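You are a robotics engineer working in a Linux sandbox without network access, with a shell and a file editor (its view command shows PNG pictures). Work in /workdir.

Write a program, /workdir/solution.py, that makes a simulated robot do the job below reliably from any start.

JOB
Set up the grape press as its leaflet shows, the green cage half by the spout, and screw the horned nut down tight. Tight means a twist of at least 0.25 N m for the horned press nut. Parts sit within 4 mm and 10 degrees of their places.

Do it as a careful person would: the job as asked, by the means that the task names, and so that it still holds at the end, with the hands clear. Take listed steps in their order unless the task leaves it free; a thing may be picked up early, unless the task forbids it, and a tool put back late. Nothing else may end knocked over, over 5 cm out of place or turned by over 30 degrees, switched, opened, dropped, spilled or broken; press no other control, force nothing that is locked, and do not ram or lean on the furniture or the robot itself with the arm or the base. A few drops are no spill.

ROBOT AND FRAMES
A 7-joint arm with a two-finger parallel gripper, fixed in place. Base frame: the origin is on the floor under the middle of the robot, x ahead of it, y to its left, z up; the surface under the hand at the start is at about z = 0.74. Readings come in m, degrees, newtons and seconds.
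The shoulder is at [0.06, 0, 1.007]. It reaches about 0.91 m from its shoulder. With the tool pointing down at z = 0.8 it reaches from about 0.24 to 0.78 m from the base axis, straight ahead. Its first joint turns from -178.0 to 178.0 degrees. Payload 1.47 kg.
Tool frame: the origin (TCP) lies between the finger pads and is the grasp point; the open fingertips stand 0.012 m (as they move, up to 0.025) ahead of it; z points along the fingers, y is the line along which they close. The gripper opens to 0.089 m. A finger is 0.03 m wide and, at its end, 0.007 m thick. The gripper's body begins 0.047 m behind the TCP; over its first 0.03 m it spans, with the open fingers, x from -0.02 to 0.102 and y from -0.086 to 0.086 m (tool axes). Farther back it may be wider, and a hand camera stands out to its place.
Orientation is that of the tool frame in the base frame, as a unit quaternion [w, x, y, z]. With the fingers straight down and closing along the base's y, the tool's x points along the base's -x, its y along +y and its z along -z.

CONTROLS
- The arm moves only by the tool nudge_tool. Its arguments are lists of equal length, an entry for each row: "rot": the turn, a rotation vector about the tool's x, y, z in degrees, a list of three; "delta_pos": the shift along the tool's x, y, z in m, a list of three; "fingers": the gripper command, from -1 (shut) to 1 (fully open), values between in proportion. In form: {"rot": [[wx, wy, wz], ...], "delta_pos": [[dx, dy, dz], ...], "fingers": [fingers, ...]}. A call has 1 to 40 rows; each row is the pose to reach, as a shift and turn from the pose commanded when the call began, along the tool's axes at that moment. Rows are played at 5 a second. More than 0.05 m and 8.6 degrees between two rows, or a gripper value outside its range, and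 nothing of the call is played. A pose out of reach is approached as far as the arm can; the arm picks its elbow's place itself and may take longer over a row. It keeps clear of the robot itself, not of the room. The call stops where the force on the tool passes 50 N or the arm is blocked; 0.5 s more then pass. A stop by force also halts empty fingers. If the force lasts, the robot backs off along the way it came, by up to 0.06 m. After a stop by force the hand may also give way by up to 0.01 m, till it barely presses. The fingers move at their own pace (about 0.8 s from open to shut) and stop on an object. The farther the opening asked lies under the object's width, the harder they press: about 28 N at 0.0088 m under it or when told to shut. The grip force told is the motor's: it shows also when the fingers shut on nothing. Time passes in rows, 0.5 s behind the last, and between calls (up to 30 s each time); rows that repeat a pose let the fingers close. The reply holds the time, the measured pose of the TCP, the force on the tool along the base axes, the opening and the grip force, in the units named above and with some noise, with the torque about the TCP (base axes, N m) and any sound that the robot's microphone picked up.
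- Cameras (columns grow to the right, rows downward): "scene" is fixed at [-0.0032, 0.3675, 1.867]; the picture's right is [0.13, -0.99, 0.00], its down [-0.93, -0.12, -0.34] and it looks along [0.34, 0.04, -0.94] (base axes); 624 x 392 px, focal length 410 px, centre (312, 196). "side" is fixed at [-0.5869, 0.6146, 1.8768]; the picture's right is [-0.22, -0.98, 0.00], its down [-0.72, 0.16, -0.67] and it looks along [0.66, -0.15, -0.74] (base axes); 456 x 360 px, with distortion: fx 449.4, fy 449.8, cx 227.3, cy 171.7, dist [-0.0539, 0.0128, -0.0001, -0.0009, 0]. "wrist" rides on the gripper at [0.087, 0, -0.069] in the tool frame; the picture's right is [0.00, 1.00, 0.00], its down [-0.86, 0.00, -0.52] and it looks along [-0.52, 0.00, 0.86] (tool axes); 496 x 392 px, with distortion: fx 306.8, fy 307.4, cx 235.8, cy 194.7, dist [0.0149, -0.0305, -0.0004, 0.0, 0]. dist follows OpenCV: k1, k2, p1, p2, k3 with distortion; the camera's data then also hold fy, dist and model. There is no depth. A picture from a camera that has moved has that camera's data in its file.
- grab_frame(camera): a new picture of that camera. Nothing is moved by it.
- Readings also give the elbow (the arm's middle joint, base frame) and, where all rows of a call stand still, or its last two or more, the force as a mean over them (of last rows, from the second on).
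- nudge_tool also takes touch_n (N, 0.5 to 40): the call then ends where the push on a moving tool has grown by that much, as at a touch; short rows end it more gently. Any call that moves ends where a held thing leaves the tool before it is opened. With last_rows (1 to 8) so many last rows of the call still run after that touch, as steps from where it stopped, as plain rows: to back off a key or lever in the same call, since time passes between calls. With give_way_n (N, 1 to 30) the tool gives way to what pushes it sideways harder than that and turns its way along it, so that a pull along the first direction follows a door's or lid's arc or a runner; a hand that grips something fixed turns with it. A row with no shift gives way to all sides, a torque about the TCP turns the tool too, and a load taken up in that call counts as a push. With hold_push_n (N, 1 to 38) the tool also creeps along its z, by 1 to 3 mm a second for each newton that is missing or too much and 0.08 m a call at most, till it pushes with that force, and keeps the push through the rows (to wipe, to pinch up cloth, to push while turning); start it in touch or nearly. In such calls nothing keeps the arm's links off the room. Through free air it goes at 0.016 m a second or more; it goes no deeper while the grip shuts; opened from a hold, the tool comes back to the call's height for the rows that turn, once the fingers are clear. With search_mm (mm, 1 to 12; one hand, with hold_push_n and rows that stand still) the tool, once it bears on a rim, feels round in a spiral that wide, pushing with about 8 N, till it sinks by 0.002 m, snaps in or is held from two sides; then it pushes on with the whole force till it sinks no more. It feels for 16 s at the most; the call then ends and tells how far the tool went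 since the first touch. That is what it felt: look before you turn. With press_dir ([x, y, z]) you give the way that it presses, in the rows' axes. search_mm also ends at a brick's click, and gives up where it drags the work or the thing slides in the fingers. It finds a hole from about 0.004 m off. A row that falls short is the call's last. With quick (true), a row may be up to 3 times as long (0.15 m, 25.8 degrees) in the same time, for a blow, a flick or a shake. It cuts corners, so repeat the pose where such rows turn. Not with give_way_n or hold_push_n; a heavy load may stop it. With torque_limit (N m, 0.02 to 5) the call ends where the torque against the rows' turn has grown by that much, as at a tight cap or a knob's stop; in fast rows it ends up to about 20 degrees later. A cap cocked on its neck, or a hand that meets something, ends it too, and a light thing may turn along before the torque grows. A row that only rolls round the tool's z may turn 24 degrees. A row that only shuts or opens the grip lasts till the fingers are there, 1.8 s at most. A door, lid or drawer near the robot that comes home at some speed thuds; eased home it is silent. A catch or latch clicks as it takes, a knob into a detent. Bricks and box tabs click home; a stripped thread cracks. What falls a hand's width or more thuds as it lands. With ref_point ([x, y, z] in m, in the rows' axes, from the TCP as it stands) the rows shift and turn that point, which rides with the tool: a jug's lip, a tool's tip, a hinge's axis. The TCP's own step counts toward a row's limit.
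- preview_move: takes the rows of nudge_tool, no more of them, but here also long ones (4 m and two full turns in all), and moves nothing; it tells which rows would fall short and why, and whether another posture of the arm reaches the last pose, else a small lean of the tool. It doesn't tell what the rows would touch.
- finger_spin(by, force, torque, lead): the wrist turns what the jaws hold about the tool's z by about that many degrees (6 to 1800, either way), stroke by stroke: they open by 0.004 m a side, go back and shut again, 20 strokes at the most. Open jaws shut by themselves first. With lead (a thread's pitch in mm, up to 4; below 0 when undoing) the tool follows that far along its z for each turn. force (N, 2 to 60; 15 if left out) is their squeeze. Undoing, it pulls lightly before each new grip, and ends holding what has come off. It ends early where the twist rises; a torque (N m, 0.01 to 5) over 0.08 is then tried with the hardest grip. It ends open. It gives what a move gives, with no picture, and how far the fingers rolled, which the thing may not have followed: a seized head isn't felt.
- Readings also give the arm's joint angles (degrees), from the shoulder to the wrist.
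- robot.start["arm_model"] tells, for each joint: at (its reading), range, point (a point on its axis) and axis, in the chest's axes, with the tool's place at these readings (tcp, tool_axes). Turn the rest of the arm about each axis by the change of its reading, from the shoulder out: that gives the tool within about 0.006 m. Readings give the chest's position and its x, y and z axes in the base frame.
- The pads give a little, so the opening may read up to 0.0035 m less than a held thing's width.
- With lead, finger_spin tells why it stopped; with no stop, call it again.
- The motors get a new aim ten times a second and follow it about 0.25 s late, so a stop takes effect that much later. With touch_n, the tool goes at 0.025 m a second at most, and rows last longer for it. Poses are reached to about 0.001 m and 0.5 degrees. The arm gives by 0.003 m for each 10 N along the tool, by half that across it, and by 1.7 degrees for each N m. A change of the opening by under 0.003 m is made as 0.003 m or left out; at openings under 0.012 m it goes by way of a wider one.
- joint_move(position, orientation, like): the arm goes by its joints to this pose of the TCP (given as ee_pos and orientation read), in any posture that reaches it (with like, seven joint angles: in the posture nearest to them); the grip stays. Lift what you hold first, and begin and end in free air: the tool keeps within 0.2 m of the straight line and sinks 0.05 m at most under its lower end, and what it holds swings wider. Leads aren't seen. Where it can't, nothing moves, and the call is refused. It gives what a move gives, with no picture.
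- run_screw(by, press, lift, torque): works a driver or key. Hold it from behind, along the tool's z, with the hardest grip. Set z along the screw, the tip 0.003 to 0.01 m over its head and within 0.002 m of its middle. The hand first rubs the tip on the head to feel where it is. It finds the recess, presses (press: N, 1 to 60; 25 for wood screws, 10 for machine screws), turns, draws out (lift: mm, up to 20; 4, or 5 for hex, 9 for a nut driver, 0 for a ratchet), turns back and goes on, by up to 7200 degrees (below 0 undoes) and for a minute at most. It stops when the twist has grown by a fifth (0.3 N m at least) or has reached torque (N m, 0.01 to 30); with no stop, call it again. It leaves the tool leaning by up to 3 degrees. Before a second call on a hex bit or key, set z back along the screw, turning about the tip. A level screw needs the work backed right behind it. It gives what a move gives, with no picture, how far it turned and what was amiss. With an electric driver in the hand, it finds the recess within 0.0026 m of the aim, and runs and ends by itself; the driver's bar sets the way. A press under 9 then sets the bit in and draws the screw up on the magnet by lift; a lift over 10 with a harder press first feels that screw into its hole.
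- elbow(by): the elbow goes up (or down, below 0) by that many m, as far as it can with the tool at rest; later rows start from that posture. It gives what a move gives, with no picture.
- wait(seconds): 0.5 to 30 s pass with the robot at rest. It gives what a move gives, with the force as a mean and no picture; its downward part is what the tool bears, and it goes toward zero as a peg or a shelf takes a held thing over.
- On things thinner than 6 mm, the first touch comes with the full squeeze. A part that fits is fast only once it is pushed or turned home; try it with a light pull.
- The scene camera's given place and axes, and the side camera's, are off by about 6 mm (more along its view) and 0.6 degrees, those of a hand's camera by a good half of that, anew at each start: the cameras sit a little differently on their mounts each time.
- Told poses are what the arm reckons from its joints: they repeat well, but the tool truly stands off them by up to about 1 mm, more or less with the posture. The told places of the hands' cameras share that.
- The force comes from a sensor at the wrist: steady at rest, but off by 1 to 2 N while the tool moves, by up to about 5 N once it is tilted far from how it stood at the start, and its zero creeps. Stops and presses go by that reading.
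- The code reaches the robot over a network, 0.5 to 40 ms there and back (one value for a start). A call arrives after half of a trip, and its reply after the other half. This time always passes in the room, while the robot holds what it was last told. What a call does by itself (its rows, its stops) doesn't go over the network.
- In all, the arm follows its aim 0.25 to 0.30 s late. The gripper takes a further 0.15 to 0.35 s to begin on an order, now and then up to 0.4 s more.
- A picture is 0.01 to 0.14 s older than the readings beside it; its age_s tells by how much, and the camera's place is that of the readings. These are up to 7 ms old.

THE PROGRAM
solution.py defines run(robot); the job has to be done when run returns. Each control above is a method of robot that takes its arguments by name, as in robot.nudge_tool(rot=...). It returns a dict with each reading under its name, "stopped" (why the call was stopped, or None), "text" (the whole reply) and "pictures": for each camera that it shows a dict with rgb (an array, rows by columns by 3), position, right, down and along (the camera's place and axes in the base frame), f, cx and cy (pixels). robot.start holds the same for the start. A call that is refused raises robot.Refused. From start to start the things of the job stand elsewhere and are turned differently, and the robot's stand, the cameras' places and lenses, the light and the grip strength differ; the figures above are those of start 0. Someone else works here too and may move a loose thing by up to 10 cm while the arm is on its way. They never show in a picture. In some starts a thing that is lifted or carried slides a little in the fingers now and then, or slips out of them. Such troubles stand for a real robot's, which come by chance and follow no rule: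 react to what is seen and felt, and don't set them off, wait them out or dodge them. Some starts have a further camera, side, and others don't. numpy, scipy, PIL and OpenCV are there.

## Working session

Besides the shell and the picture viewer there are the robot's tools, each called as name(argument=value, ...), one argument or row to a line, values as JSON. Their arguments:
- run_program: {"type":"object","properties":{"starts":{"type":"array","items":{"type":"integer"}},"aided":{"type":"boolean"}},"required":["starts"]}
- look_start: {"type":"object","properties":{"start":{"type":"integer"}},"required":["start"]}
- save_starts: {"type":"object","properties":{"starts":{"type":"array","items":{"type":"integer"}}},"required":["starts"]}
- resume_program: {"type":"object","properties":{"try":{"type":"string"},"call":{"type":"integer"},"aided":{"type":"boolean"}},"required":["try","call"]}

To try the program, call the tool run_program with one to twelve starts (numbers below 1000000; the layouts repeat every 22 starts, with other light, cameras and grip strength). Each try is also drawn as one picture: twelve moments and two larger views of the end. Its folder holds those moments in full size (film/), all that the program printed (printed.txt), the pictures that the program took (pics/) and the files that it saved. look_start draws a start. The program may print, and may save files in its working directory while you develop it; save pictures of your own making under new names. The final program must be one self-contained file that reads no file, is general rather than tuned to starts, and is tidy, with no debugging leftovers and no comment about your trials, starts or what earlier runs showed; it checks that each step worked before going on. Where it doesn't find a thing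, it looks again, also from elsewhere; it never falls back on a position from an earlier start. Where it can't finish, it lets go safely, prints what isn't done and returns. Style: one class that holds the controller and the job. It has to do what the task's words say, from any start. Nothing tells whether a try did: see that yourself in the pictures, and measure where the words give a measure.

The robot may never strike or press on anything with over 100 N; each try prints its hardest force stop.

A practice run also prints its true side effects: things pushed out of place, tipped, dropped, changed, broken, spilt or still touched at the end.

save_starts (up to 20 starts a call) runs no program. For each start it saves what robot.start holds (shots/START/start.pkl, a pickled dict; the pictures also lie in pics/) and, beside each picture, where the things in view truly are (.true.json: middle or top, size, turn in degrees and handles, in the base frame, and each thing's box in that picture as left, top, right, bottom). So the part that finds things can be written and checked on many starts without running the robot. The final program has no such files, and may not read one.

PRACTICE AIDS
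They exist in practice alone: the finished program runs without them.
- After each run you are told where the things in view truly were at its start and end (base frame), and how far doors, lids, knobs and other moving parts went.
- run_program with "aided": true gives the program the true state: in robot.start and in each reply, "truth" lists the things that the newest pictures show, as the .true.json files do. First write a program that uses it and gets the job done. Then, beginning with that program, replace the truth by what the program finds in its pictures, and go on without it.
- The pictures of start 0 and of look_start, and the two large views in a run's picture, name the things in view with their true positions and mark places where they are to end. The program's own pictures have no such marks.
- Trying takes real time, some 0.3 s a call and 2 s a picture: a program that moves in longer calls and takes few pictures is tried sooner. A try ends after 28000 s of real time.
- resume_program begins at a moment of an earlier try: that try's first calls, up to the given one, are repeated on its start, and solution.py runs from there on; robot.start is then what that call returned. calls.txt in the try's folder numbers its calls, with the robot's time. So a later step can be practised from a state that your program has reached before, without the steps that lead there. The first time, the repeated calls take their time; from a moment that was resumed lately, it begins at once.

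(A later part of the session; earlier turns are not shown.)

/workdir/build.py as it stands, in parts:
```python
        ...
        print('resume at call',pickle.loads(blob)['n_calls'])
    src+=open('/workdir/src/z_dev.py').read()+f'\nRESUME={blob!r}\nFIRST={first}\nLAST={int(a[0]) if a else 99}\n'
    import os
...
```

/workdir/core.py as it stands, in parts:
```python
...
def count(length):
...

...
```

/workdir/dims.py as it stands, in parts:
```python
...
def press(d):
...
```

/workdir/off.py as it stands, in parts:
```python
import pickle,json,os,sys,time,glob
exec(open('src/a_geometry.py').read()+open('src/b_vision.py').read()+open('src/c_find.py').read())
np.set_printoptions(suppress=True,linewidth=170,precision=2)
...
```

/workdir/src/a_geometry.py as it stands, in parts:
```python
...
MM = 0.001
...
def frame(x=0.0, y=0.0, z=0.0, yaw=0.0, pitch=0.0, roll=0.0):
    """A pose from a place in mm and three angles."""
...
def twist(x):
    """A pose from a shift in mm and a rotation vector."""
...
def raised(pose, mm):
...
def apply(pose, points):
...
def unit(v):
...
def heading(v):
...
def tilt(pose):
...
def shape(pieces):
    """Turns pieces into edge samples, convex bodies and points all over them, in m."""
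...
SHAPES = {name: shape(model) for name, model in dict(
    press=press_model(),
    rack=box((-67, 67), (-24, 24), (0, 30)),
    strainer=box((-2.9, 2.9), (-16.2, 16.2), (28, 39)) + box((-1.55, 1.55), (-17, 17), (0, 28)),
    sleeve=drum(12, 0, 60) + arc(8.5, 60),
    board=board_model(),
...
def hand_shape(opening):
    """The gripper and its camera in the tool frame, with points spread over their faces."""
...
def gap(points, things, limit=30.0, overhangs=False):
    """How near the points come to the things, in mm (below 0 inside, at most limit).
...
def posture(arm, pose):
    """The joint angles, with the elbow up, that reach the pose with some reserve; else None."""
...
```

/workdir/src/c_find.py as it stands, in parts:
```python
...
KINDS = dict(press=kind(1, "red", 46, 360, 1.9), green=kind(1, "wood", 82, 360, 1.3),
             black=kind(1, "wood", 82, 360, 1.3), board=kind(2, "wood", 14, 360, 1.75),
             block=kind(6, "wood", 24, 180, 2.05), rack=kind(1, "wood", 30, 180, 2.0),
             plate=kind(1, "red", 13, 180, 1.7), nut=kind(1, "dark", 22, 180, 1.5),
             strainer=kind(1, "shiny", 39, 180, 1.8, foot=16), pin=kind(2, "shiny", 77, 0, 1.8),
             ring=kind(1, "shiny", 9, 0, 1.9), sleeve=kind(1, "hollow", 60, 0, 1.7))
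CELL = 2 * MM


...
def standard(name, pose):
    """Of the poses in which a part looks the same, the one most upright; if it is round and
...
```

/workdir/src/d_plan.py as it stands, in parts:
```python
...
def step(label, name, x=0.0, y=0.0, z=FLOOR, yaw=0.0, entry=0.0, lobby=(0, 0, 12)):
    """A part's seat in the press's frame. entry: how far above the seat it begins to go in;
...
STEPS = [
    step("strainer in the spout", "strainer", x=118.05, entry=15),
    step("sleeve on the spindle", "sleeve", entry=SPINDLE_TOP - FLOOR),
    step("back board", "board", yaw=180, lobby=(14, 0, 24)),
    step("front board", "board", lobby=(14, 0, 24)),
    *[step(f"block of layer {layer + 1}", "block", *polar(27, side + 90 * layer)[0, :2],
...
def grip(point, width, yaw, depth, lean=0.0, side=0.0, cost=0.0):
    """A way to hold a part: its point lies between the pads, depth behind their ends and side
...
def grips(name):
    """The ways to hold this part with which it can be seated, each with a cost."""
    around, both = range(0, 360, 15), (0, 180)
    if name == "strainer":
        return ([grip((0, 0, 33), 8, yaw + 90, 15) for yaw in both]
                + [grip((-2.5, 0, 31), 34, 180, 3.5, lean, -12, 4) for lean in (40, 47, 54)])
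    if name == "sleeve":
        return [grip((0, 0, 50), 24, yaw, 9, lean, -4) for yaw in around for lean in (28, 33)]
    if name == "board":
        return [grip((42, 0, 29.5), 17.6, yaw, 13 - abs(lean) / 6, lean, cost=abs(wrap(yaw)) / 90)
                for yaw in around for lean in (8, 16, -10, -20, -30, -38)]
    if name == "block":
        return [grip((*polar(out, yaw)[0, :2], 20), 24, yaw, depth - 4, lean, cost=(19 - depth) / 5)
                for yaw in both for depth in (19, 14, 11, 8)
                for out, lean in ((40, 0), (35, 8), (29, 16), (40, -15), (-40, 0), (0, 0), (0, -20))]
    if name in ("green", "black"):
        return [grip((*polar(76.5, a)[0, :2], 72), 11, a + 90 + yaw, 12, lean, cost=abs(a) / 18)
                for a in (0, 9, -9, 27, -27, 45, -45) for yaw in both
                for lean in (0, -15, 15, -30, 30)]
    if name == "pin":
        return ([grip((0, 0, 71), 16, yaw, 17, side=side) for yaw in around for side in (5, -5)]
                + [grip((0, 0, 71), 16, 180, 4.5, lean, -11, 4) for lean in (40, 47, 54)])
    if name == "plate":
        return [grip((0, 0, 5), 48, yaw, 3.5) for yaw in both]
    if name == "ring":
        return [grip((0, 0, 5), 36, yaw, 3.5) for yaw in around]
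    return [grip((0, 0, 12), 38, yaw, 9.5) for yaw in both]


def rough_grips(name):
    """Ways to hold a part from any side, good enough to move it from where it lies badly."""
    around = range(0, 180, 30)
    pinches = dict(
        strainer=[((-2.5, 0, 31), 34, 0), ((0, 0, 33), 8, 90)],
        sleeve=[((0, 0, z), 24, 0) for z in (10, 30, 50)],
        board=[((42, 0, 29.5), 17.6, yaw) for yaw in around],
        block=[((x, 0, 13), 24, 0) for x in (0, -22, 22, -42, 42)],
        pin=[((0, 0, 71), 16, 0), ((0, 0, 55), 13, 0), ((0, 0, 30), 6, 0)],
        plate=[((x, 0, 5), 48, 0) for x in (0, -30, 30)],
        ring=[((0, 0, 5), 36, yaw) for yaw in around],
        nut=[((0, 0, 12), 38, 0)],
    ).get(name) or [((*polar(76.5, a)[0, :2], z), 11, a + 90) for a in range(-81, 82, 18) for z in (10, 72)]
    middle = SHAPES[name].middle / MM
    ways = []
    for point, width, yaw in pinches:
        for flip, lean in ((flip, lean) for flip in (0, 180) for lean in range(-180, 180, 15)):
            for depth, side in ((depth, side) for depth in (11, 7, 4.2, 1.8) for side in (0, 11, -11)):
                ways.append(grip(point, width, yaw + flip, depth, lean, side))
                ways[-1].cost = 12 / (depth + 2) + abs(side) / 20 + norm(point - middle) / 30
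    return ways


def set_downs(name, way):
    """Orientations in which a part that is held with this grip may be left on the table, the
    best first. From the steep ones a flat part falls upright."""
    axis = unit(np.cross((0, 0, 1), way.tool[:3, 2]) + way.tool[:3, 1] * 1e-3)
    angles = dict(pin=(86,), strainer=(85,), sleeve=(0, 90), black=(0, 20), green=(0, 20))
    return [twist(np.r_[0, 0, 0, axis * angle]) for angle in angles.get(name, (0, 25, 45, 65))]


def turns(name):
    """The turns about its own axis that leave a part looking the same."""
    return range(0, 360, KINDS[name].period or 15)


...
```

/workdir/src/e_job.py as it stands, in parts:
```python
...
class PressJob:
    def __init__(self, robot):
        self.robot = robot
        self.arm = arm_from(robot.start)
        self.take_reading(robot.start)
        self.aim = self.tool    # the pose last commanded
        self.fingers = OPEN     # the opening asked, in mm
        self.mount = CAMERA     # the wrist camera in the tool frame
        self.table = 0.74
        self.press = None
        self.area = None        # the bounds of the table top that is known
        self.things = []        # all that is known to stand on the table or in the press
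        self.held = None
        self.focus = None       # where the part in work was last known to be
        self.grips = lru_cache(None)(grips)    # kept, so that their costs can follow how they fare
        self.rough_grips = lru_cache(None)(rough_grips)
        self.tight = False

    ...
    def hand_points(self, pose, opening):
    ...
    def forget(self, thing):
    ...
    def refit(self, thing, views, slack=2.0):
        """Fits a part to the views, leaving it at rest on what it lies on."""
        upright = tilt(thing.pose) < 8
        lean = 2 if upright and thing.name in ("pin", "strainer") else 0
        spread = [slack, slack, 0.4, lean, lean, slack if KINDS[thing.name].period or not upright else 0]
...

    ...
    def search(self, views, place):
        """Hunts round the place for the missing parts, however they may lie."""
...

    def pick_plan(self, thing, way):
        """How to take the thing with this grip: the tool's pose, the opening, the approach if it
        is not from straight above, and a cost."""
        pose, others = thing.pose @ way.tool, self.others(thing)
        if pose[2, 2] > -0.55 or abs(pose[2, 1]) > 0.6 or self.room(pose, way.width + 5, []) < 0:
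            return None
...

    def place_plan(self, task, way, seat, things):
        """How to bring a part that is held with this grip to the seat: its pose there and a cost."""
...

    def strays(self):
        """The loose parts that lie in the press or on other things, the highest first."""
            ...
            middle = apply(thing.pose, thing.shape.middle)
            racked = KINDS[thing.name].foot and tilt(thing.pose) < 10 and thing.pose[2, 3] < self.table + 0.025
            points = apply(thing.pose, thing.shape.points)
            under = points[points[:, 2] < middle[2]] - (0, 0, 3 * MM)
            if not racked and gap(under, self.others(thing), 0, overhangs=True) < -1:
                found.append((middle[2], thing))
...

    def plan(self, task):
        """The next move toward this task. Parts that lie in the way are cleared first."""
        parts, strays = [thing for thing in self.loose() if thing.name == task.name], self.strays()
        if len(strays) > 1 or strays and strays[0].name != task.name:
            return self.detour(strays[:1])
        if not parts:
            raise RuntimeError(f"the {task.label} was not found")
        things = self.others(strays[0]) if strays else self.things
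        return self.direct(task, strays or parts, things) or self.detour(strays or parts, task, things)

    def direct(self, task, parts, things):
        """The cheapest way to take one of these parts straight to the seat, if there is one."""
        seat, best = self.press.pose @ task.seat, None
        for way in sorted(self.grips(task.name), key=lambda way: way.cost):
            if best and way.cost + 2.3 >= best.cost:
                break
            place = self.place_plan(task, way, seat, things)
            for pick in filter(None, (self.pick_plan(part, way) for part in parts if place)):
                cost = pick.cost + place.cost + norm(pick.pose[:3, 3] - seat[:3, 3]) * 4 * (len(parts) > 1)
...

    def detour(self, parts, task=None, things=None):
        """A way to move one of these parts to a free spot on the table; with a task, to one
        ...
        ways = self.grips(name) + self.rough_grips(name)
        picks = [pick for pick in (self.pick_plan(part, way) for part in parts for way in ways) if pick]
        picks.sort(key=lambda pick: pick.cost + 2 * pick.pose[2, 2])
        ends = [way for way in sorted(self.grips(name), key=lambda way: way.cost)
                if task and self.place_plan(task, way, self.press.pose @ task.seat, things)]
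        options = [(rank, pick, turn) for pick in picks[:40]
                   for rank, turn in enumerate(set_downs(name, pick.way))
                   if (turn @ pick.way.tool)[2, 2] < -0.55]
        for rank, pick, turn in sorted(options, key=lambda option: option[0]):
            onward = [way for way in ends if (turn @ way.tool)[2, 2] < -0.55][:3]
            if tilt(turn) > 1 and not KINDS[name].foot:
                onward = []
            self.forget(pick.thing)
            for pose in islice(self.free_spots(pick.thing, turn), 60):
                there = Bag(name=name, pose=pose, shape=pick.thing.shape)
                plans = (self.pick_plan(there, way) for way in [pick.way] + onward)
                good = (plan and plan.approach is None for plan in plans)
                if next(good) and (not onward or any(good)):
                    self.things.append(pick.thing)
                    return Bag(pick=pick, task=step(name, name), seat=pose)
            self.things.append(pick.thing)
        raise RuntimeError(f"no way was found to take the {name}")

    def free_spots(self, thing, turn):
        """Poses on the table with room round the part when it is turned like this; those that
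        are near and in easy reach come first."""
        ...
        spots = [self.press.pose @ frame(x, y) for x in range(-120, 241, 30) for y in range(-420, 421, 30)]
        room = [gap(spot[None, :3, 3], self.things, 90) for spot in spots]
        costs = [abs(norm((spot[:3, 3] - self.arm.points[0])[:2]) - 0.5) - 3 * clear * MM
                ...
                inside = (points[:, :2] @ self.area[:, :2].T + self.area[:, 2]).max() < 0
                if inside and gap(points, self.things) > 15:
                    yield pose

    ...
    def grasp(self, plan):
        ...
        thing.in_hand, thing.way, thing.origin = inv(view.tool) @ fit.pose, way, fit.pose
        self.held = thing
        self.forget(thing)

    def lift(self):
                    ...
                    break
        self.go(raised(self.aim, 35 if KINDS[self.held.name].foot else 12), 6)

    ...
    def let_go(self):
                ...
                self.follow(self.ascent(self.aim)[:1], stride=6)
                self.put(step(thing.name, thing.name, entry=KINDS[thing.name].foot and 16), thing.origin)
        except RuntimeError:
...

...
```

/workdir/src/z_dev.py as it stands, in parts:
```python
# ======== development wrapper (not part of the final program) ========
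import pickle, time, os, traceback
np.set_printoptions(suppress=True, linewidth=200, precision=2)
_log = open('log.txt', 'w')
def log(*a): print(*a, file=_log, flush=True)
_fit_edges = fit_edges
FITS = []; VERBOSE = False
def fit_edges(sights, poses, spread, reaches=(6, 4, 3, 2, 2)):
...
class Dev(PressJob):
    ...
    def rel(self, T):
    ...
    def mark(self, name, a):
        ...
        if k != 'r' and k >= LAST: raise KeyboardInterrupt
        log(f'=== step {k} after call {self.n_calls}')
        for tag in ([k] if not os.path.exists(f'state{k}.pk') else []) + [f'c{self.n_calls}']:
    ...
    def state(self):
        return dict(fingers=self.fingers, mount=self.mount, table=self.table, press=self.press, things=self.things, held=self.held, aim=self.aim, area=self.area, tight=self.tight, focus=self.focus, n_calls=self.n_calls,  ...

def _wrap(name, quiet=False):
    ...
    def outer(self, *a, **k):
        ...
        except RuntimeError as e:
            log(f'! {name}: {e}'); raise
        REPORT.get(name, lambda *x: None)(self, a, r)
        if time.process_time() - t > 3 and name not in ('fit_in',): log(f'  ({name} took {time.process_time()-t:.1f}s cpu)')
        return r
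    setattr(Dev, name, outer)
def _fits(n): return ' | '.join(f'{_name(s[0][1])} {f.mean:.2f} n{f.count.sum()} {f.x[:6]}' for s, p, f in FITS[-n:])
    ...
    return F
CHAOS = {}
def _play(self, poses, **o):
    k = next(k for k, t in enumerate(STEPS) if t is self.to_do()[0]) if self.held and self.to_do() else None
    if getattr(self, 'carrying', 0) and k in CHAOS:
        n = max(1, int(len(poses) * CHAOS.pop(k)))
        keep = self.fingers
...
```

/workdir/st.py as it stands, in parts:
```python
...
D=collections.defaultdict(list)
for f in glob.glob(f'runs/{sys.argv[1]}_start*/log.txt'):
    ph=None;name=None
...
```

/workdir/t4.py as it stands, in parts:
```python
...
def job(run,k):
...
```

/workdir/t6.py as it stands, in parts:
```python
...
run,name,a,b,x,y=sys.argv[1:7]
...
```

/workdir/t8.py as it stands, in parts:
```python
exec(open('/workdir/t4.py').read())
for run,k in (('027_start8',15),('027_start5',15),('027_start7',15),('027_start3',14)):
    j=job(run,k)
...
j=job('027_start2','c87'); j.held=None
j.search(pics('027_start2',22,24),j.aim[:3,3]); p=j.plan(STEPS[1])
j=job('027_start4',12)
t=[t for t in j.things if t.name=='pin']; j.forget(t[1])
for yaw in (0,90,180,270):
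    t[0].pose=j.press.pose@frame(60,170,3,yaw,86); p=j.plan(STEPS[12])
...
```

```bash
cd /workdir; python3 - <<'EOF'
e='src/e_job.py'; s=open(e).read()
def between(a,b,new):
    global s
    i=s.index(a); k=s.index(b,i); s=s[:i]+new+s[k:]
def rep(a,b):
    global s
    assert s.count(a)==1,(a,s.count(a)); s=s.replace(a,b)
rep('racked = KINDS[thing.name].foot and tilt','racked = thing.name in RACKED and tilt')
rep('35 if KINDS[self.held.name].foot else 12','35 if self.held.name in RACKED else 12')
rep('entry=KINDS[thing.name].foot and 16','entry=30 * (thing.name in RACKED)')
s=s.replace('in ("pin", "strainer")','in RACKED')
between('        picks.sort(key=lambda pick: pick.cost + 2','    def free_spots','''        picks.sort(key=lambda pick: pick.cost + 2 * pick.pose[2, 2])
        ways = sorted(self.grips(name), key=lambda way: way.cost)
        ends = [way for way in ways if task and self.place_plan(task, way, self.press.pose @ task.seat, things)]
        for angle in SET_DOWNS.get(name, (0, 25, 45, 65)):
            options = ((pick, tipped(pick.way, angle)) for pick in picks)
            for pick, turn in islice((o for o in options if self.from_above(o[1], o[0].way)), 6):
                onward = [way for way in ends + ways if task and not 0 < angle < 80 and self.from_above(turn, way)]
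                there = Bag(name=name, shape=pick.thing.shape, pose=pick.thing.pose)
                others = self.others(pick.thing)
                for there.pose in islice(self.free_spots(pick.thing, turn), 72):
                    plans = (self.pick_plan(there, way, others) for way in [pick.way] + onward[:3])
                    good = (plan and plan.approach is None for plan in plans)
                    if next(good) and (not onward or any(good)):
                        return Bag(pick=pick, task=step(name, name), seat=there.pose)
        raise RuntimeError(f"no way was found to take the {name}")

    def from_above(self, turn, way):
        """Whether this grip comes from above and clears the table when the part lies so on it."""
        pose = turn @ way.tool
        lowest = apply(turn, SHAPES[way.name].points)[:, 2].min()
        return pose[2, 2] < -0.55 and self.hand_points(pose, way.width)[:, 2].min() > lowest + 0.8 * MM

''')
rep('self.from_above(o[1], o[0].way)','from_above(name, o[1], o[0].way)')
rep('self.from_above(turn, way)]','from_above(name, turn, way)]')
between('    def from_above','    def free_spots','')
rep('''    def pick_plan(self, thing, way):''','''    def pick_plan(self, thing, way, others):''')
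rep('pose, others = thing.pose @ way.tool, self.others(thing)','pose = thing.pose @ way.tool')
rep('(self.pick_plan(part, way) for part in parts if place)','(self.pick_plan(part, way, self.others(part)) for part in parts if place)')
rep('picks = [pick for pick in (self.pick_plan(part, way) for part in parts for way in ways) if pick]','picks = [self.pick_plan(part, way, self.others(part)) for part in parts for way in ways]')
rep('picks.sort(key=lambda pick: pick.cost + 2 * pick.pose[2, 2])','picks = sorted(filter(None, picks), key=lambda pick: pick.cost + 2 * pick.pose[2, 2])')
rep('room = [gap(spot[None, :3, 3], self.things, 90) for spot in spots]','others = self.others(thing)\n        room = [gap(spot[None, :3, 3], others, 90) for spot in spots]')
rep('if inside and gap(points, self.things) > 15:','if inside and gap(points, others) > 15:')
open(e,'w').write(s)
d='src/d_plan.py'; s=open(d).read()
between('def set_downs','def turns(','''# The tilts at which a part may be left on the table, the best first. All other parts are flat
# and fall upright even from a steep tilt.
SET_DOWNS = dict(pin=(86,), strainer=(85,), sleeve=(0, 90), black=(0, 20), green=(0, 20))


def tipped(way, angle):
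    """The turn that tilts a part by this angle so that the grip comes more from above."""
    axis = unit(np.cross((0, 0, 1), way.tool[:3, 2]) + way.tool[:3, 1] * 1e-3)
    return twist(np.r_[0, 0, 0, axis * angle])


def from_above(name, turn, way):
    """Whether a grip comes from above and clears the table, with the part turned like this on it."""
    pose = turn @ way.tool
    return pose[2, 2] < -0.55 and (apply(pose, hand_shape(round(way.width)).points)[:, 2].min()
                                   > apply(turn, SHAPES[name].points)[:, 2].min() + 0.8 * MM)


''')
rep('norm(point - middle) / 30','norm(point - middle) / 60')
rep('''        return [grip((0, 0, 50), 24, yaw, 9, lean, -4) for yaw in around for lean in (28, 33)]''','''        return ([grip((0, 0, 50), 24, yaw, 9, lean, -4) for yaw in around for lean in (28, 33)]
                + [grip((0, 0, 50), 24, 180, 8, lean, -9, 4) for lean in (38, 45)])''')
open(d,'w').write(s)
c='src/c_find.py'; s=open(c).read()
rep('CELL = 2 * MM\n','RACKED = ("pin", "strainer")\nCELL = 2 * MM\n')
open(c,'w').write(s)
z='src/z_dev.py'; s=open(z).read(); rep("import pickle, time, os, traceback","import pickle, time, os, traceback, warnings\nwarnings.simplefilter('ignore')"); open(z,'w').write(s)
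s=open('t8.py').read().replace("(('027_start8',15),('027_start5',15),('027_start7',15),('027_start3',14))","()").replace("p=j.plan(STEPS[1])","p=j.plan(STEPS[1])\nfor _ in range(2): p.pick.thing.pose=standard('sleeve',p.seat); p=j.plan(STEPS[1])").replace("(0,90,180,270)","(0,90,200)")
open('t8.py','w').write(s)
EOF
python3 t8.py 2>&1 | grep -v "^> \|cpu" | cut -c1-220
```

```text
# hunt sleeve 0.86 (0.65; next 0.47) at [77.5 -47.4 49.3|135.3 89.9 -0.0] pics 21 centre [16. 17.]
  plan sleeve [77.5 -47.4 49.3|135.3 89.9 -0.0] lean 15 app None pads [ 0.  0. 30.] [-0. 75.] tcp 36.0 open 38 cost -1.0 seat [60.0 -150.0 12.0|-0.0 90.0 0.0]
  plan sleeve [60.0 -150.0 12.0|-0.0 90.0 0.0] lean 52 app None pads [ 0.  0. 50.] [180.  38.] tcp 57.9 open 38 cost 7.7 seat [0.0 -0.0 36.2|60.0 0.0 0.0]
  plan sleeve [0.0 -0.0 36.2|-120.0 0.0 0.0] lean 33 app None pads [ 0.  0. 50.] [-150.   33.] tcp 61.3 open 38 cost 3.6 seat [0.0 -0.0 36.2|-60.0 0.0 0.0]
  plan pin [60.0 170.0 3.0|-0.0 86.0 -0.0] lean 4 app None pads [ 0.  0. 55.] [ 0. 90.] tcp 55.0 open 27 cost -1.0 seat [26.7 190.9 3.1|30.0 86.0 0.0]
  plan pin [60.0 170.0 3.0|90.0 86.0 -0.0] lean 46 app None pads [ 0.  0. 71.] [180.  40.] tcp 79.7 open 30 cost 7.5 seat [0.0 96.0 54.6|-60.0 0.0 0.0]
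  plan pin [60.0 170.0 3.0|-160.0 86.0 0.0] lean 19 app None pads [ 0.  0. 55.] [-0. 75.] tcp 60.2 open 27 cost -1.0 seat [26.7 190.9 3.1|30.0 86.0 0.0]
! plan: no way was found to take the strainer
Traceback (most recent call last):
  File "/workdir/t8.py", line 16, in <module>
    t[0].pose=j.press.pose@frame(190,-20,1.55,yaw,85); p=j.plan(STEPS[0])
                                                         ~~~~~~^^^^^^^^^^
  File "<string>", line 1791, in outer
  File "<string>", line 1376, in plan
  File "<string>", line 1411, in detour
RuntimeError: no way was found to take the strainer
```

```bash
cd /workdir; cat > t9.py <<'EOF'
exec(open('/workdir/t4.py').read())
j=job('027_start4',0)
t=[t for t in j.things if t.name=='strainer'][0]
t.pose=j.press.pose@frame(190,-20,1.55,0,85)
print([ (b.points.min(0)/MM,b.points.max(0)/MM) for b in t.shape.bodies], (apply(t.pose,t.shape.points)[:,2].min()-j.table)/MM)
for w in j.grips('strainer'):
    pose=t.pose@w.tool; pts=j.hand_points(pose,39)
    p=j.place_plan(STEPS[0],w,j.press.pose@STEPS[0].seat,j.things)
    print(j.rel(pose),(pts[:,2].min()-j.table)/MM,gap(pts,[t],6,True),from_above('strainer',tipped(w,85),w),p and j.rel(p.pose), j.pick_plan(t,w,j.others(t)) is not None)
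print(sum(j.pick_plan(t,w,j.others(t)) is not None for w in j.rough_grips('strainer')))
EOF
python3 t9.py
```

```text
[(array([ -2.9, -16.2,  28. ]), array([ 2.9, 16.2, 39. ])), (array([ -1.55, -17.  ,   0.  ]), array([ 1.55, 17.  , 28.  ]))] 0.005898217957822638
[232.7 -20.0 5.3|90.0 0.0 -95.0] -56.86472806311771 6 False [118.0 -0.0 36.2|180.0 0.0 0.0] False
[232.7 -20.0 5.3|-90.0 -0.0 95.0] -56.86472806311771 6 False [118.0 -0.0 36.2|0.0 0.0 0.0] False
[227.0 -20.0 30.1|180.0 -45.0 180.0] 1.9528307604529394 2.4999999999999813 True None False
[224.1 -20.0 30.7|180.0 -38.0 180.0] 2.0425319060767277 2.4999999999999676 True None False
[221.2 -20.0 30.9|180.0 -31.0 180.0] 2.202295989279568 2.4999999999999503 True None False
0
```

```bash
cd /workdir; python3 - <<'EOF'
d='src/d_plan.py'; s=open(d).read()
s=s.replace("grip((-2.5, 0, 31), 34, 180, 3.5, lean, -12, 4) for lean in (40, 47, 54)","grip((-2.5, 0, 36), 33, 180, 3, lean, -12, 4) for lean in (32, 38)").replace("strainer=[((-2.5, 0, 31), 34, 0),","strainer=[((-2.5, 0, 26), 34, 0),")
open(d,'w').write(s)
s=open('t8.py').read(); s="exec(open('/workdir/t4.py').read())\n"+s[s.index("j=job('027_start4',0)"):].replace("190,-20","190,40"); open('t8.py','w').write(s)
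EOF
python3 t8.py 2>&1 | grep -v "^> \|cpu" | cut -c1-220; CHAOS="{0:0.7,1:0.6,2:0.6,3:0.75,4:0.7,6:0.85,8:0.9,10:0.7,11:0.6,12:0.8,13:0.7,14:0.6,15:0.6,16:0.7}" python3 build.py resume 027_start4 0
```

```text
  plan strainer [190.0 40.0 1.6|-0.0 85.0 -0.0] lean 5 app None pads [-2.5  0.  26. ] [ 0. 90.] tcp 37.0 open 48 cost -1.0 seat [130.6 -120.0 1.5|0.0 85.0 0.0]
  plan strainer [190.0 40.0 1.6|90.0 85.0 -0.0] lean 5 app None pads [-2.5  0.  26. ] [ 0. 90.] tcp 37.0 open 48 cost -1.0 seat [130.6 -120.0 1.5|0.0 85.0 0.0]
  plan strainer [190.0 40.0 1.6|-160.0 85.0 -0.0] lean 5 app None pads [-2.5  0.  26. ] [ 0. 90.] tcp 37.0 open 48 cost -1.0 seat [130.6 -120.0 1.5|0.0 85.0 0.0]
resume at call 42
```

```bash
cd /workdir; sed -i 's/frame(190,-20,1.55,0,85)/frame(130.6,-120,1.55,0,85)/; $d' t9.py; python3 t9.py | tail -2
```

```text
[176.3 -120.0 29.8|180.0 -53.0 180.0] 2.7172878333939776 3.2999999999999523 True None True
[173.8 -120.0 30.7|180.0 -47.0 180.0] 2.7655967498975143 3.2999999999999625 True None True
```

```bash
cd /workdir; cat >> t9.py <<'EOF'
for w in j.grips('strainer')[2:]:
  for turn in (0,180):
    pose=j.press.pose@STEPS[0].seat@frame(yaw=turn)@w.tool
    pts=j.hand_points(pose,37)
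    g=np.array([gap(p[None],j.things,3) for p in pts]); k=g.argmin()
    print(j.rel(pose),posture(j.arm,pose),posture(j.arm,raised(pose,168)),g[k],apply(inv(j.press.pose),pts[k])/MM)
EOF
python3 t9.py | tail -4
```

```text
[93.9 -0.0 84.1|180.0 32.0 180.0] [54.25 32.24  0.   96.55  4.98 82.88  7.34] [ 53.98  23.56   0.    81.49   5.01 106.55   9.17] -6.918643083412468 [ -0.72  -0.   103.53]
[142.2 -0.0 84.1|-0.0 32.0 180.0] None [  60.35  -33.34    0.    155.24  -17.43   28.14 -151.33] 3 [115.99 -18.5   71.88]
[92.8 -0.0 81.8|180.0 38.0 180.0] [53.81 38.09  0.   88.72  5.48 90.83  7.14] [ 53.53  29.88   0.    73.72   5.81 113.96   9.2 ] -6.500412390180816 [-1.14 -0.   88.37]
[143.3 -0.0 81.8|-0.0 38.0 180.0] None [  59.17  -35.5     0.    160.02  -26.03   20.25 -144.04] 1.7287164879555976 [140.72 -18.5   53.03]
```

```bash
cd /workdir; python3 - <<'EOF'
e='src/e_job.py'; s=open(e).read()
def between(a,b,new):
    global s
    i=s.index(a); k=s.index(b,i); s=s[:i]+new+s[k:]
def rep(a,b):
    global s
    assert s.count(a)==1,(a,s.count(a)); s=s.replace(a,b)
rep('''            racked = thing.name in RACKED and tilt(thing.pose) < 10 and thing.pose[2, 3] < self.table + 0.025
''','')
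rep('if not racked and gap(under','if not self.racked(thing) and gap(under')
rep('''    def strays(self):''','''    def racked(self, thing):
        return thing.name in RACKED and tilt(thing.pose) < 10 and thing.pose[2, 3] < self.table + 0.025

    def strays(self):''')
between('        if len(strays) > 1 or strays and','    def direct(','''        if len(strays) > 1 or strays and strays[0].name != task.name:
            return self.to_rack(strays[0]) or self.detour(strays[:1])
        if not parts:
            raise RuntimeError(f"the {task.label} was not found")
        parts, things = strays or parts, self.others(strays[0]) if strays else self.things
        return self.direct(task, parts, things) or self.to_rack(parts[0]) or self.detour(parts, task, things)

    def to_rack(self, part):
        """A way to stand a fallen part in the slot of the rack that it came from, if there is one."""
        slot = self.slots.get(part.name)
        return slot and not self.racked(part) and self.direct(slot, [part], self.others(part))

''')
rep('''        self.held = thing
        self.forget(thing)
''','''        if self.racked(thing):
            x, y, z = apply(inv(self.press.pose), fit.pose[:3, 3]) / MM
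            yaw = heading((inv(self.press.pose) @ fit.pose)[:, 0])
            self.slots[thing.name] = step("slot", thing.name, x, y, z, yaw, entry=30 - z)
        self.held = thing
        self.forget(thing)
''')
rep('''        self.focus = None ''','''        self.slots = {}         # for each kind, the slot of the rack that was emptied last
        self.focus = None ''')
open(e,'w').write(s)
z='src/z_dev.py'; s=open(z).read(); rep("tight=self.tight,","tight=self.tight, slots=self.slots,"); open(z,'w').write(s)
EOF
CHAOS="{0:0.7,1:0.6,2:0.6,3:0.75,4:0.7,6:0.85,8:0.9,10:0.7,11:0.6,12:0.8,13:0.7,14:0.6,15:0.6,16:0.7}" python3 build.py resume 027_start4 0
cat > sm.py <<'EOF'
"""sm.py RUNNUMBER: compact summary"""
import sys,glob,re
for d in sorted(glob.glob(f'/workdir/runs/{sys.argv[1]}_start*'),key=lambda d:int(d.split('start')[-1])):
    L=open(d+'/log.txt').read().split('\n'); step='-'; out=[]; last=0; err=''; pic=0
    for l in L:
        if l.startswith('=== step') and l.split()[2] not in('r','end'): step=l.split()[2]; last=0; at=l.split()[-1]
        if l.startswith('> grasp'): last=0
        if l.startswith('  pic'): pic=l.split()[1]
        m=re.search(r'inhand \[(.*?)\]',l)
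        if m:
            v=[float(x) for x in m.group(1).split()]
            n=sum(x*x for x in v[:3])**.5
            if abs(n-last)>2.6 or max(map(abs,v[3:]))>4 and not last: out.append(f's{step} slide {n:.0f}/{max(map(abs,v[3:])):.0f}')
            last=n
        if l.startswith('! ') and l.split(': ',1)[1]!=err:
            err=l.split(': ',1)[1]
            if 'dropped' not in err: out.append(f'\n  s{step}@{at} p{pic} {l[:90]}')
        if l.startswith('> fit_in'): err=''
        if l.startswith('# ') and 'missing []' not in l: out.append(f'\n  s{step}@{at} '*('DROP' in l)+re.sub(r'(\d)\.\d\b',r'\1',l[2:130]))
        if l.startswith('  missing') and '[]' not in l: out.append(l)
        if l.startswith('  plan') and 'cost -1' in l: out.append(f's{step} staged')
    print(d.split('/')[-1],'last step',step,'|','; '.join(out))
EOF
```

```text
resume at call 42
```

resume_program(
  try="027_start4",
  call=42,
)

```text
start 4: the program ran to its end; ended at 506 s after 301 calls; force stops 0; side effects: none; picture: runs/028_start4/film.png
truly, at the start (base frame, m): black-banded cage half middle [0.211, 0.709, 0.781], turned -48.0 degrees; green-banded cage half middle [0.149, 0.586, 0.781], turned -40.0 degrees; half-moon board middle [0.586, 0.363, 0.756], turned -34.0 degrees; half-moon board middle [0.72, 0.196, 0.756], turned -59.0 degrees; press block middle [0.421, 0.312, 0.752], turned 66.0 degrees; press block middle [0.474, 0.25, 0.752], turned 27.0 degrees; press block middle [0.549, 0.223, 0.752], turned 45.0 degrees; press block middle [0.564, 0.179, 0.752], turned 48.0 degrees; press block middle [0.593, 0.13, 0.752], turned 61.0 degrees; press block middle [0.596, 0.021, 0.752], turned 50.0 degrees; spindle sleeve middle [0.356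, 0.253, 0.77], turned -57.0 degrees; red pressure plate middle [0.062, 0.473, 0.75], turned -50.0 degrees; brass thrust ring middle [0.204, 0.321, 0.744], turned -13.0 degrees; cage pin middle [0.428, 0.144, 0.779], turned -45.0 degrees; cage pin middle [0.459, 0.114, 0.779], turned -45.0 degrees; brass spout strainer middle [0.495, 0.078, 0.775], turned 45.0 degrees
truly, at the end (base frame, m): black-banded cage half middle [0.211, 0.709, 0.781], turned -48.0 degrees; green-banded cage half middle [0.149, 0.586, 0.781], turned -40.0 degrees; half-moon board middle [0.586, 0.363, 0.756], turned -34.0 degrees; half-moon board middle [0.72, 0.196, 0.756], turned -59.0 degrees; press block middle [0.421, 0.312, 0.752], turned 66.0 degrees; press block middle [0.474, 0.25, 0.752], turned 27.0 degrees; press block middle [0.549, 0.223, 0.752], turned 45.0 degrees; press block middle [0.564, 0.179, 0.752], turned 48.0 degrees; press block middle [0.593, 0.13, 0.752], turned 61.0 degrees; press block middle [0.596, 0.021, 0.752], turned 50.0 degrees; spindle sleeve middle [0.356, 0.253, 0.77], turned -57.0 degrees; red pressure plate middle [0.062, 0.473, 0.75], turned -50.0 degrees; brass thrust ring middle [0.204, 0.321, 0.744], turned -13.0 degrees; cage pin middle [0.428, 0.144, 0.779], turned -45.0 degrees; cage pin middle [0.459, 0.114, 0.779], turned -45.0 degrees; brass spout strainer middle [0.493, 0.214, 0.743], turned 125.0 degrees
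Looking again: dropped strainer.
Looking again: no way was found to take the strainer.
Looking again: no way was found to take the strainer.
Looking again: no way was found to take the strainer.
Looking again: no way was found to take the strainer.
Looking again: no way was found to take the strainer.
Looking again: no way was found to take the strainer.
Looking again: no way was found to take the strainer.
Looking again: no way was found to take the strainer.
Looking again: no way was found to take the strainer.
Looking again: no way was found to take the strainer.
Looking again: no way was found to take the strainer.
Looking again: no way was found to take the strainer.
Looking again: no way was found to take the strainer.
Looking again: no way was found to take the strainer.
Looking again: no way was found to take the strainer.
Looking again: no way was found to take the strainer.
Looking again: no way was found to take the strainer.
Looking again: no way was found to take the strainer.
failed: no way was found to take the strainer
```

```bash
cd /workdir; python3 sm.py 028
```

```text
028_start4 last step 0 | 
  s0@42 DROP strainer [96 259 41|6 -0 -0]; hunt strainer 1.05 (0.82; next 0.64) at [99 242 0|-178 81 12] pics 20 centre [ 97. 259.]; 
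  s0@73 p20 ! plan: no way was found to take the strainer; 
  s0@88 p24 ! plan: no way was found to take the strainer; 
  s0@103 p28 ! plan: no way was found to take the strainer; 
  s0@118 p32 ! plan: no way was found to take the strainer; 
  s0@133 p36 ! plan: no way was found to take the strainer; 
  s0@148 p40 ! plan: no way was found to take the strainer; 
  s0@163 p44 ! plan: no way was found to take the strainer; 
  s0@178 p48 ! plan: no way was found to take the strainer; 
  s0@193 p52 ! plan: no way was found to take the strainer; 
  s0@208 p56 ! plan: no way was found to take the strainer; 
  s0@223 p60 ! plan: no way was found to take the strainer; 
  s0@238 p64 ! plan: no way was found to take the strainer; 
  s0@253 p68 ! plan: no way was found to take the strainer; 
  s0@268 p72 ! plan: no way was found to take the strainer; 
  s0@283 p76 ! plan: no way was found to take the strainer; 
  s0@298 p80 ! plan: no way was found to take the strainer; 
  s0@313 p84 ! plan: no way was found to take the strainer; 
  s0@328 p88 ! plan: no way was found to take the strainer; 
  s0@343 p92 ! plan: no way was found to take the strainer
```

```bash
cd /workdir; python3 - <<'EOF'
z='src/z_dev.py'; s=open(z).read()
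s=s.replace("log(f'! {name}: {e}'); raise","""log(f'! {name}: {e}')
            if name == 'fit_in':
                ERRORS.append(str(e))
                if 'dropped' not in str(e) and (ERRORS[-3:] == [str(e)] * 3 or ERRORS[-2:] == [str(e)] * 2 and ('no way' in str(e) or 'not found' in str(e))): print('giving up:', e); raise KeyboardInterrupt
            raise""").replace("FITS = [];","ERRORS = []; FITS = [];")
s=s.replace("CHAOS = {}\n","CHAOS = {}\n_print = print\ndef print(*a):\n    if not str(a[0]).startswith('Looking'): _print(*a)\n").replace("def log(*a): print(","def log(*a): __import__('builtins').print(")
open(z,'w').write(s)
EOF
R=170 python3 t6.py 028_start4 strainer 17 20 97 259
```

```text
time 5.71463680267334
0 1.05 0.82 [124 115 121 107] [80.3 246.2 3.4|179 83 9]
2 0.78 0.66 [140 128 140 123] [90.0 244.5 3.9|-50 86 -40]
4 0.64 0.63 [114 129  67  89] [53.7 250.6 4.5|-3 84 6]
7 0.57 0.58 [135 126  95 118] [82.6 247.6 -0.4|-31 80 68]
```

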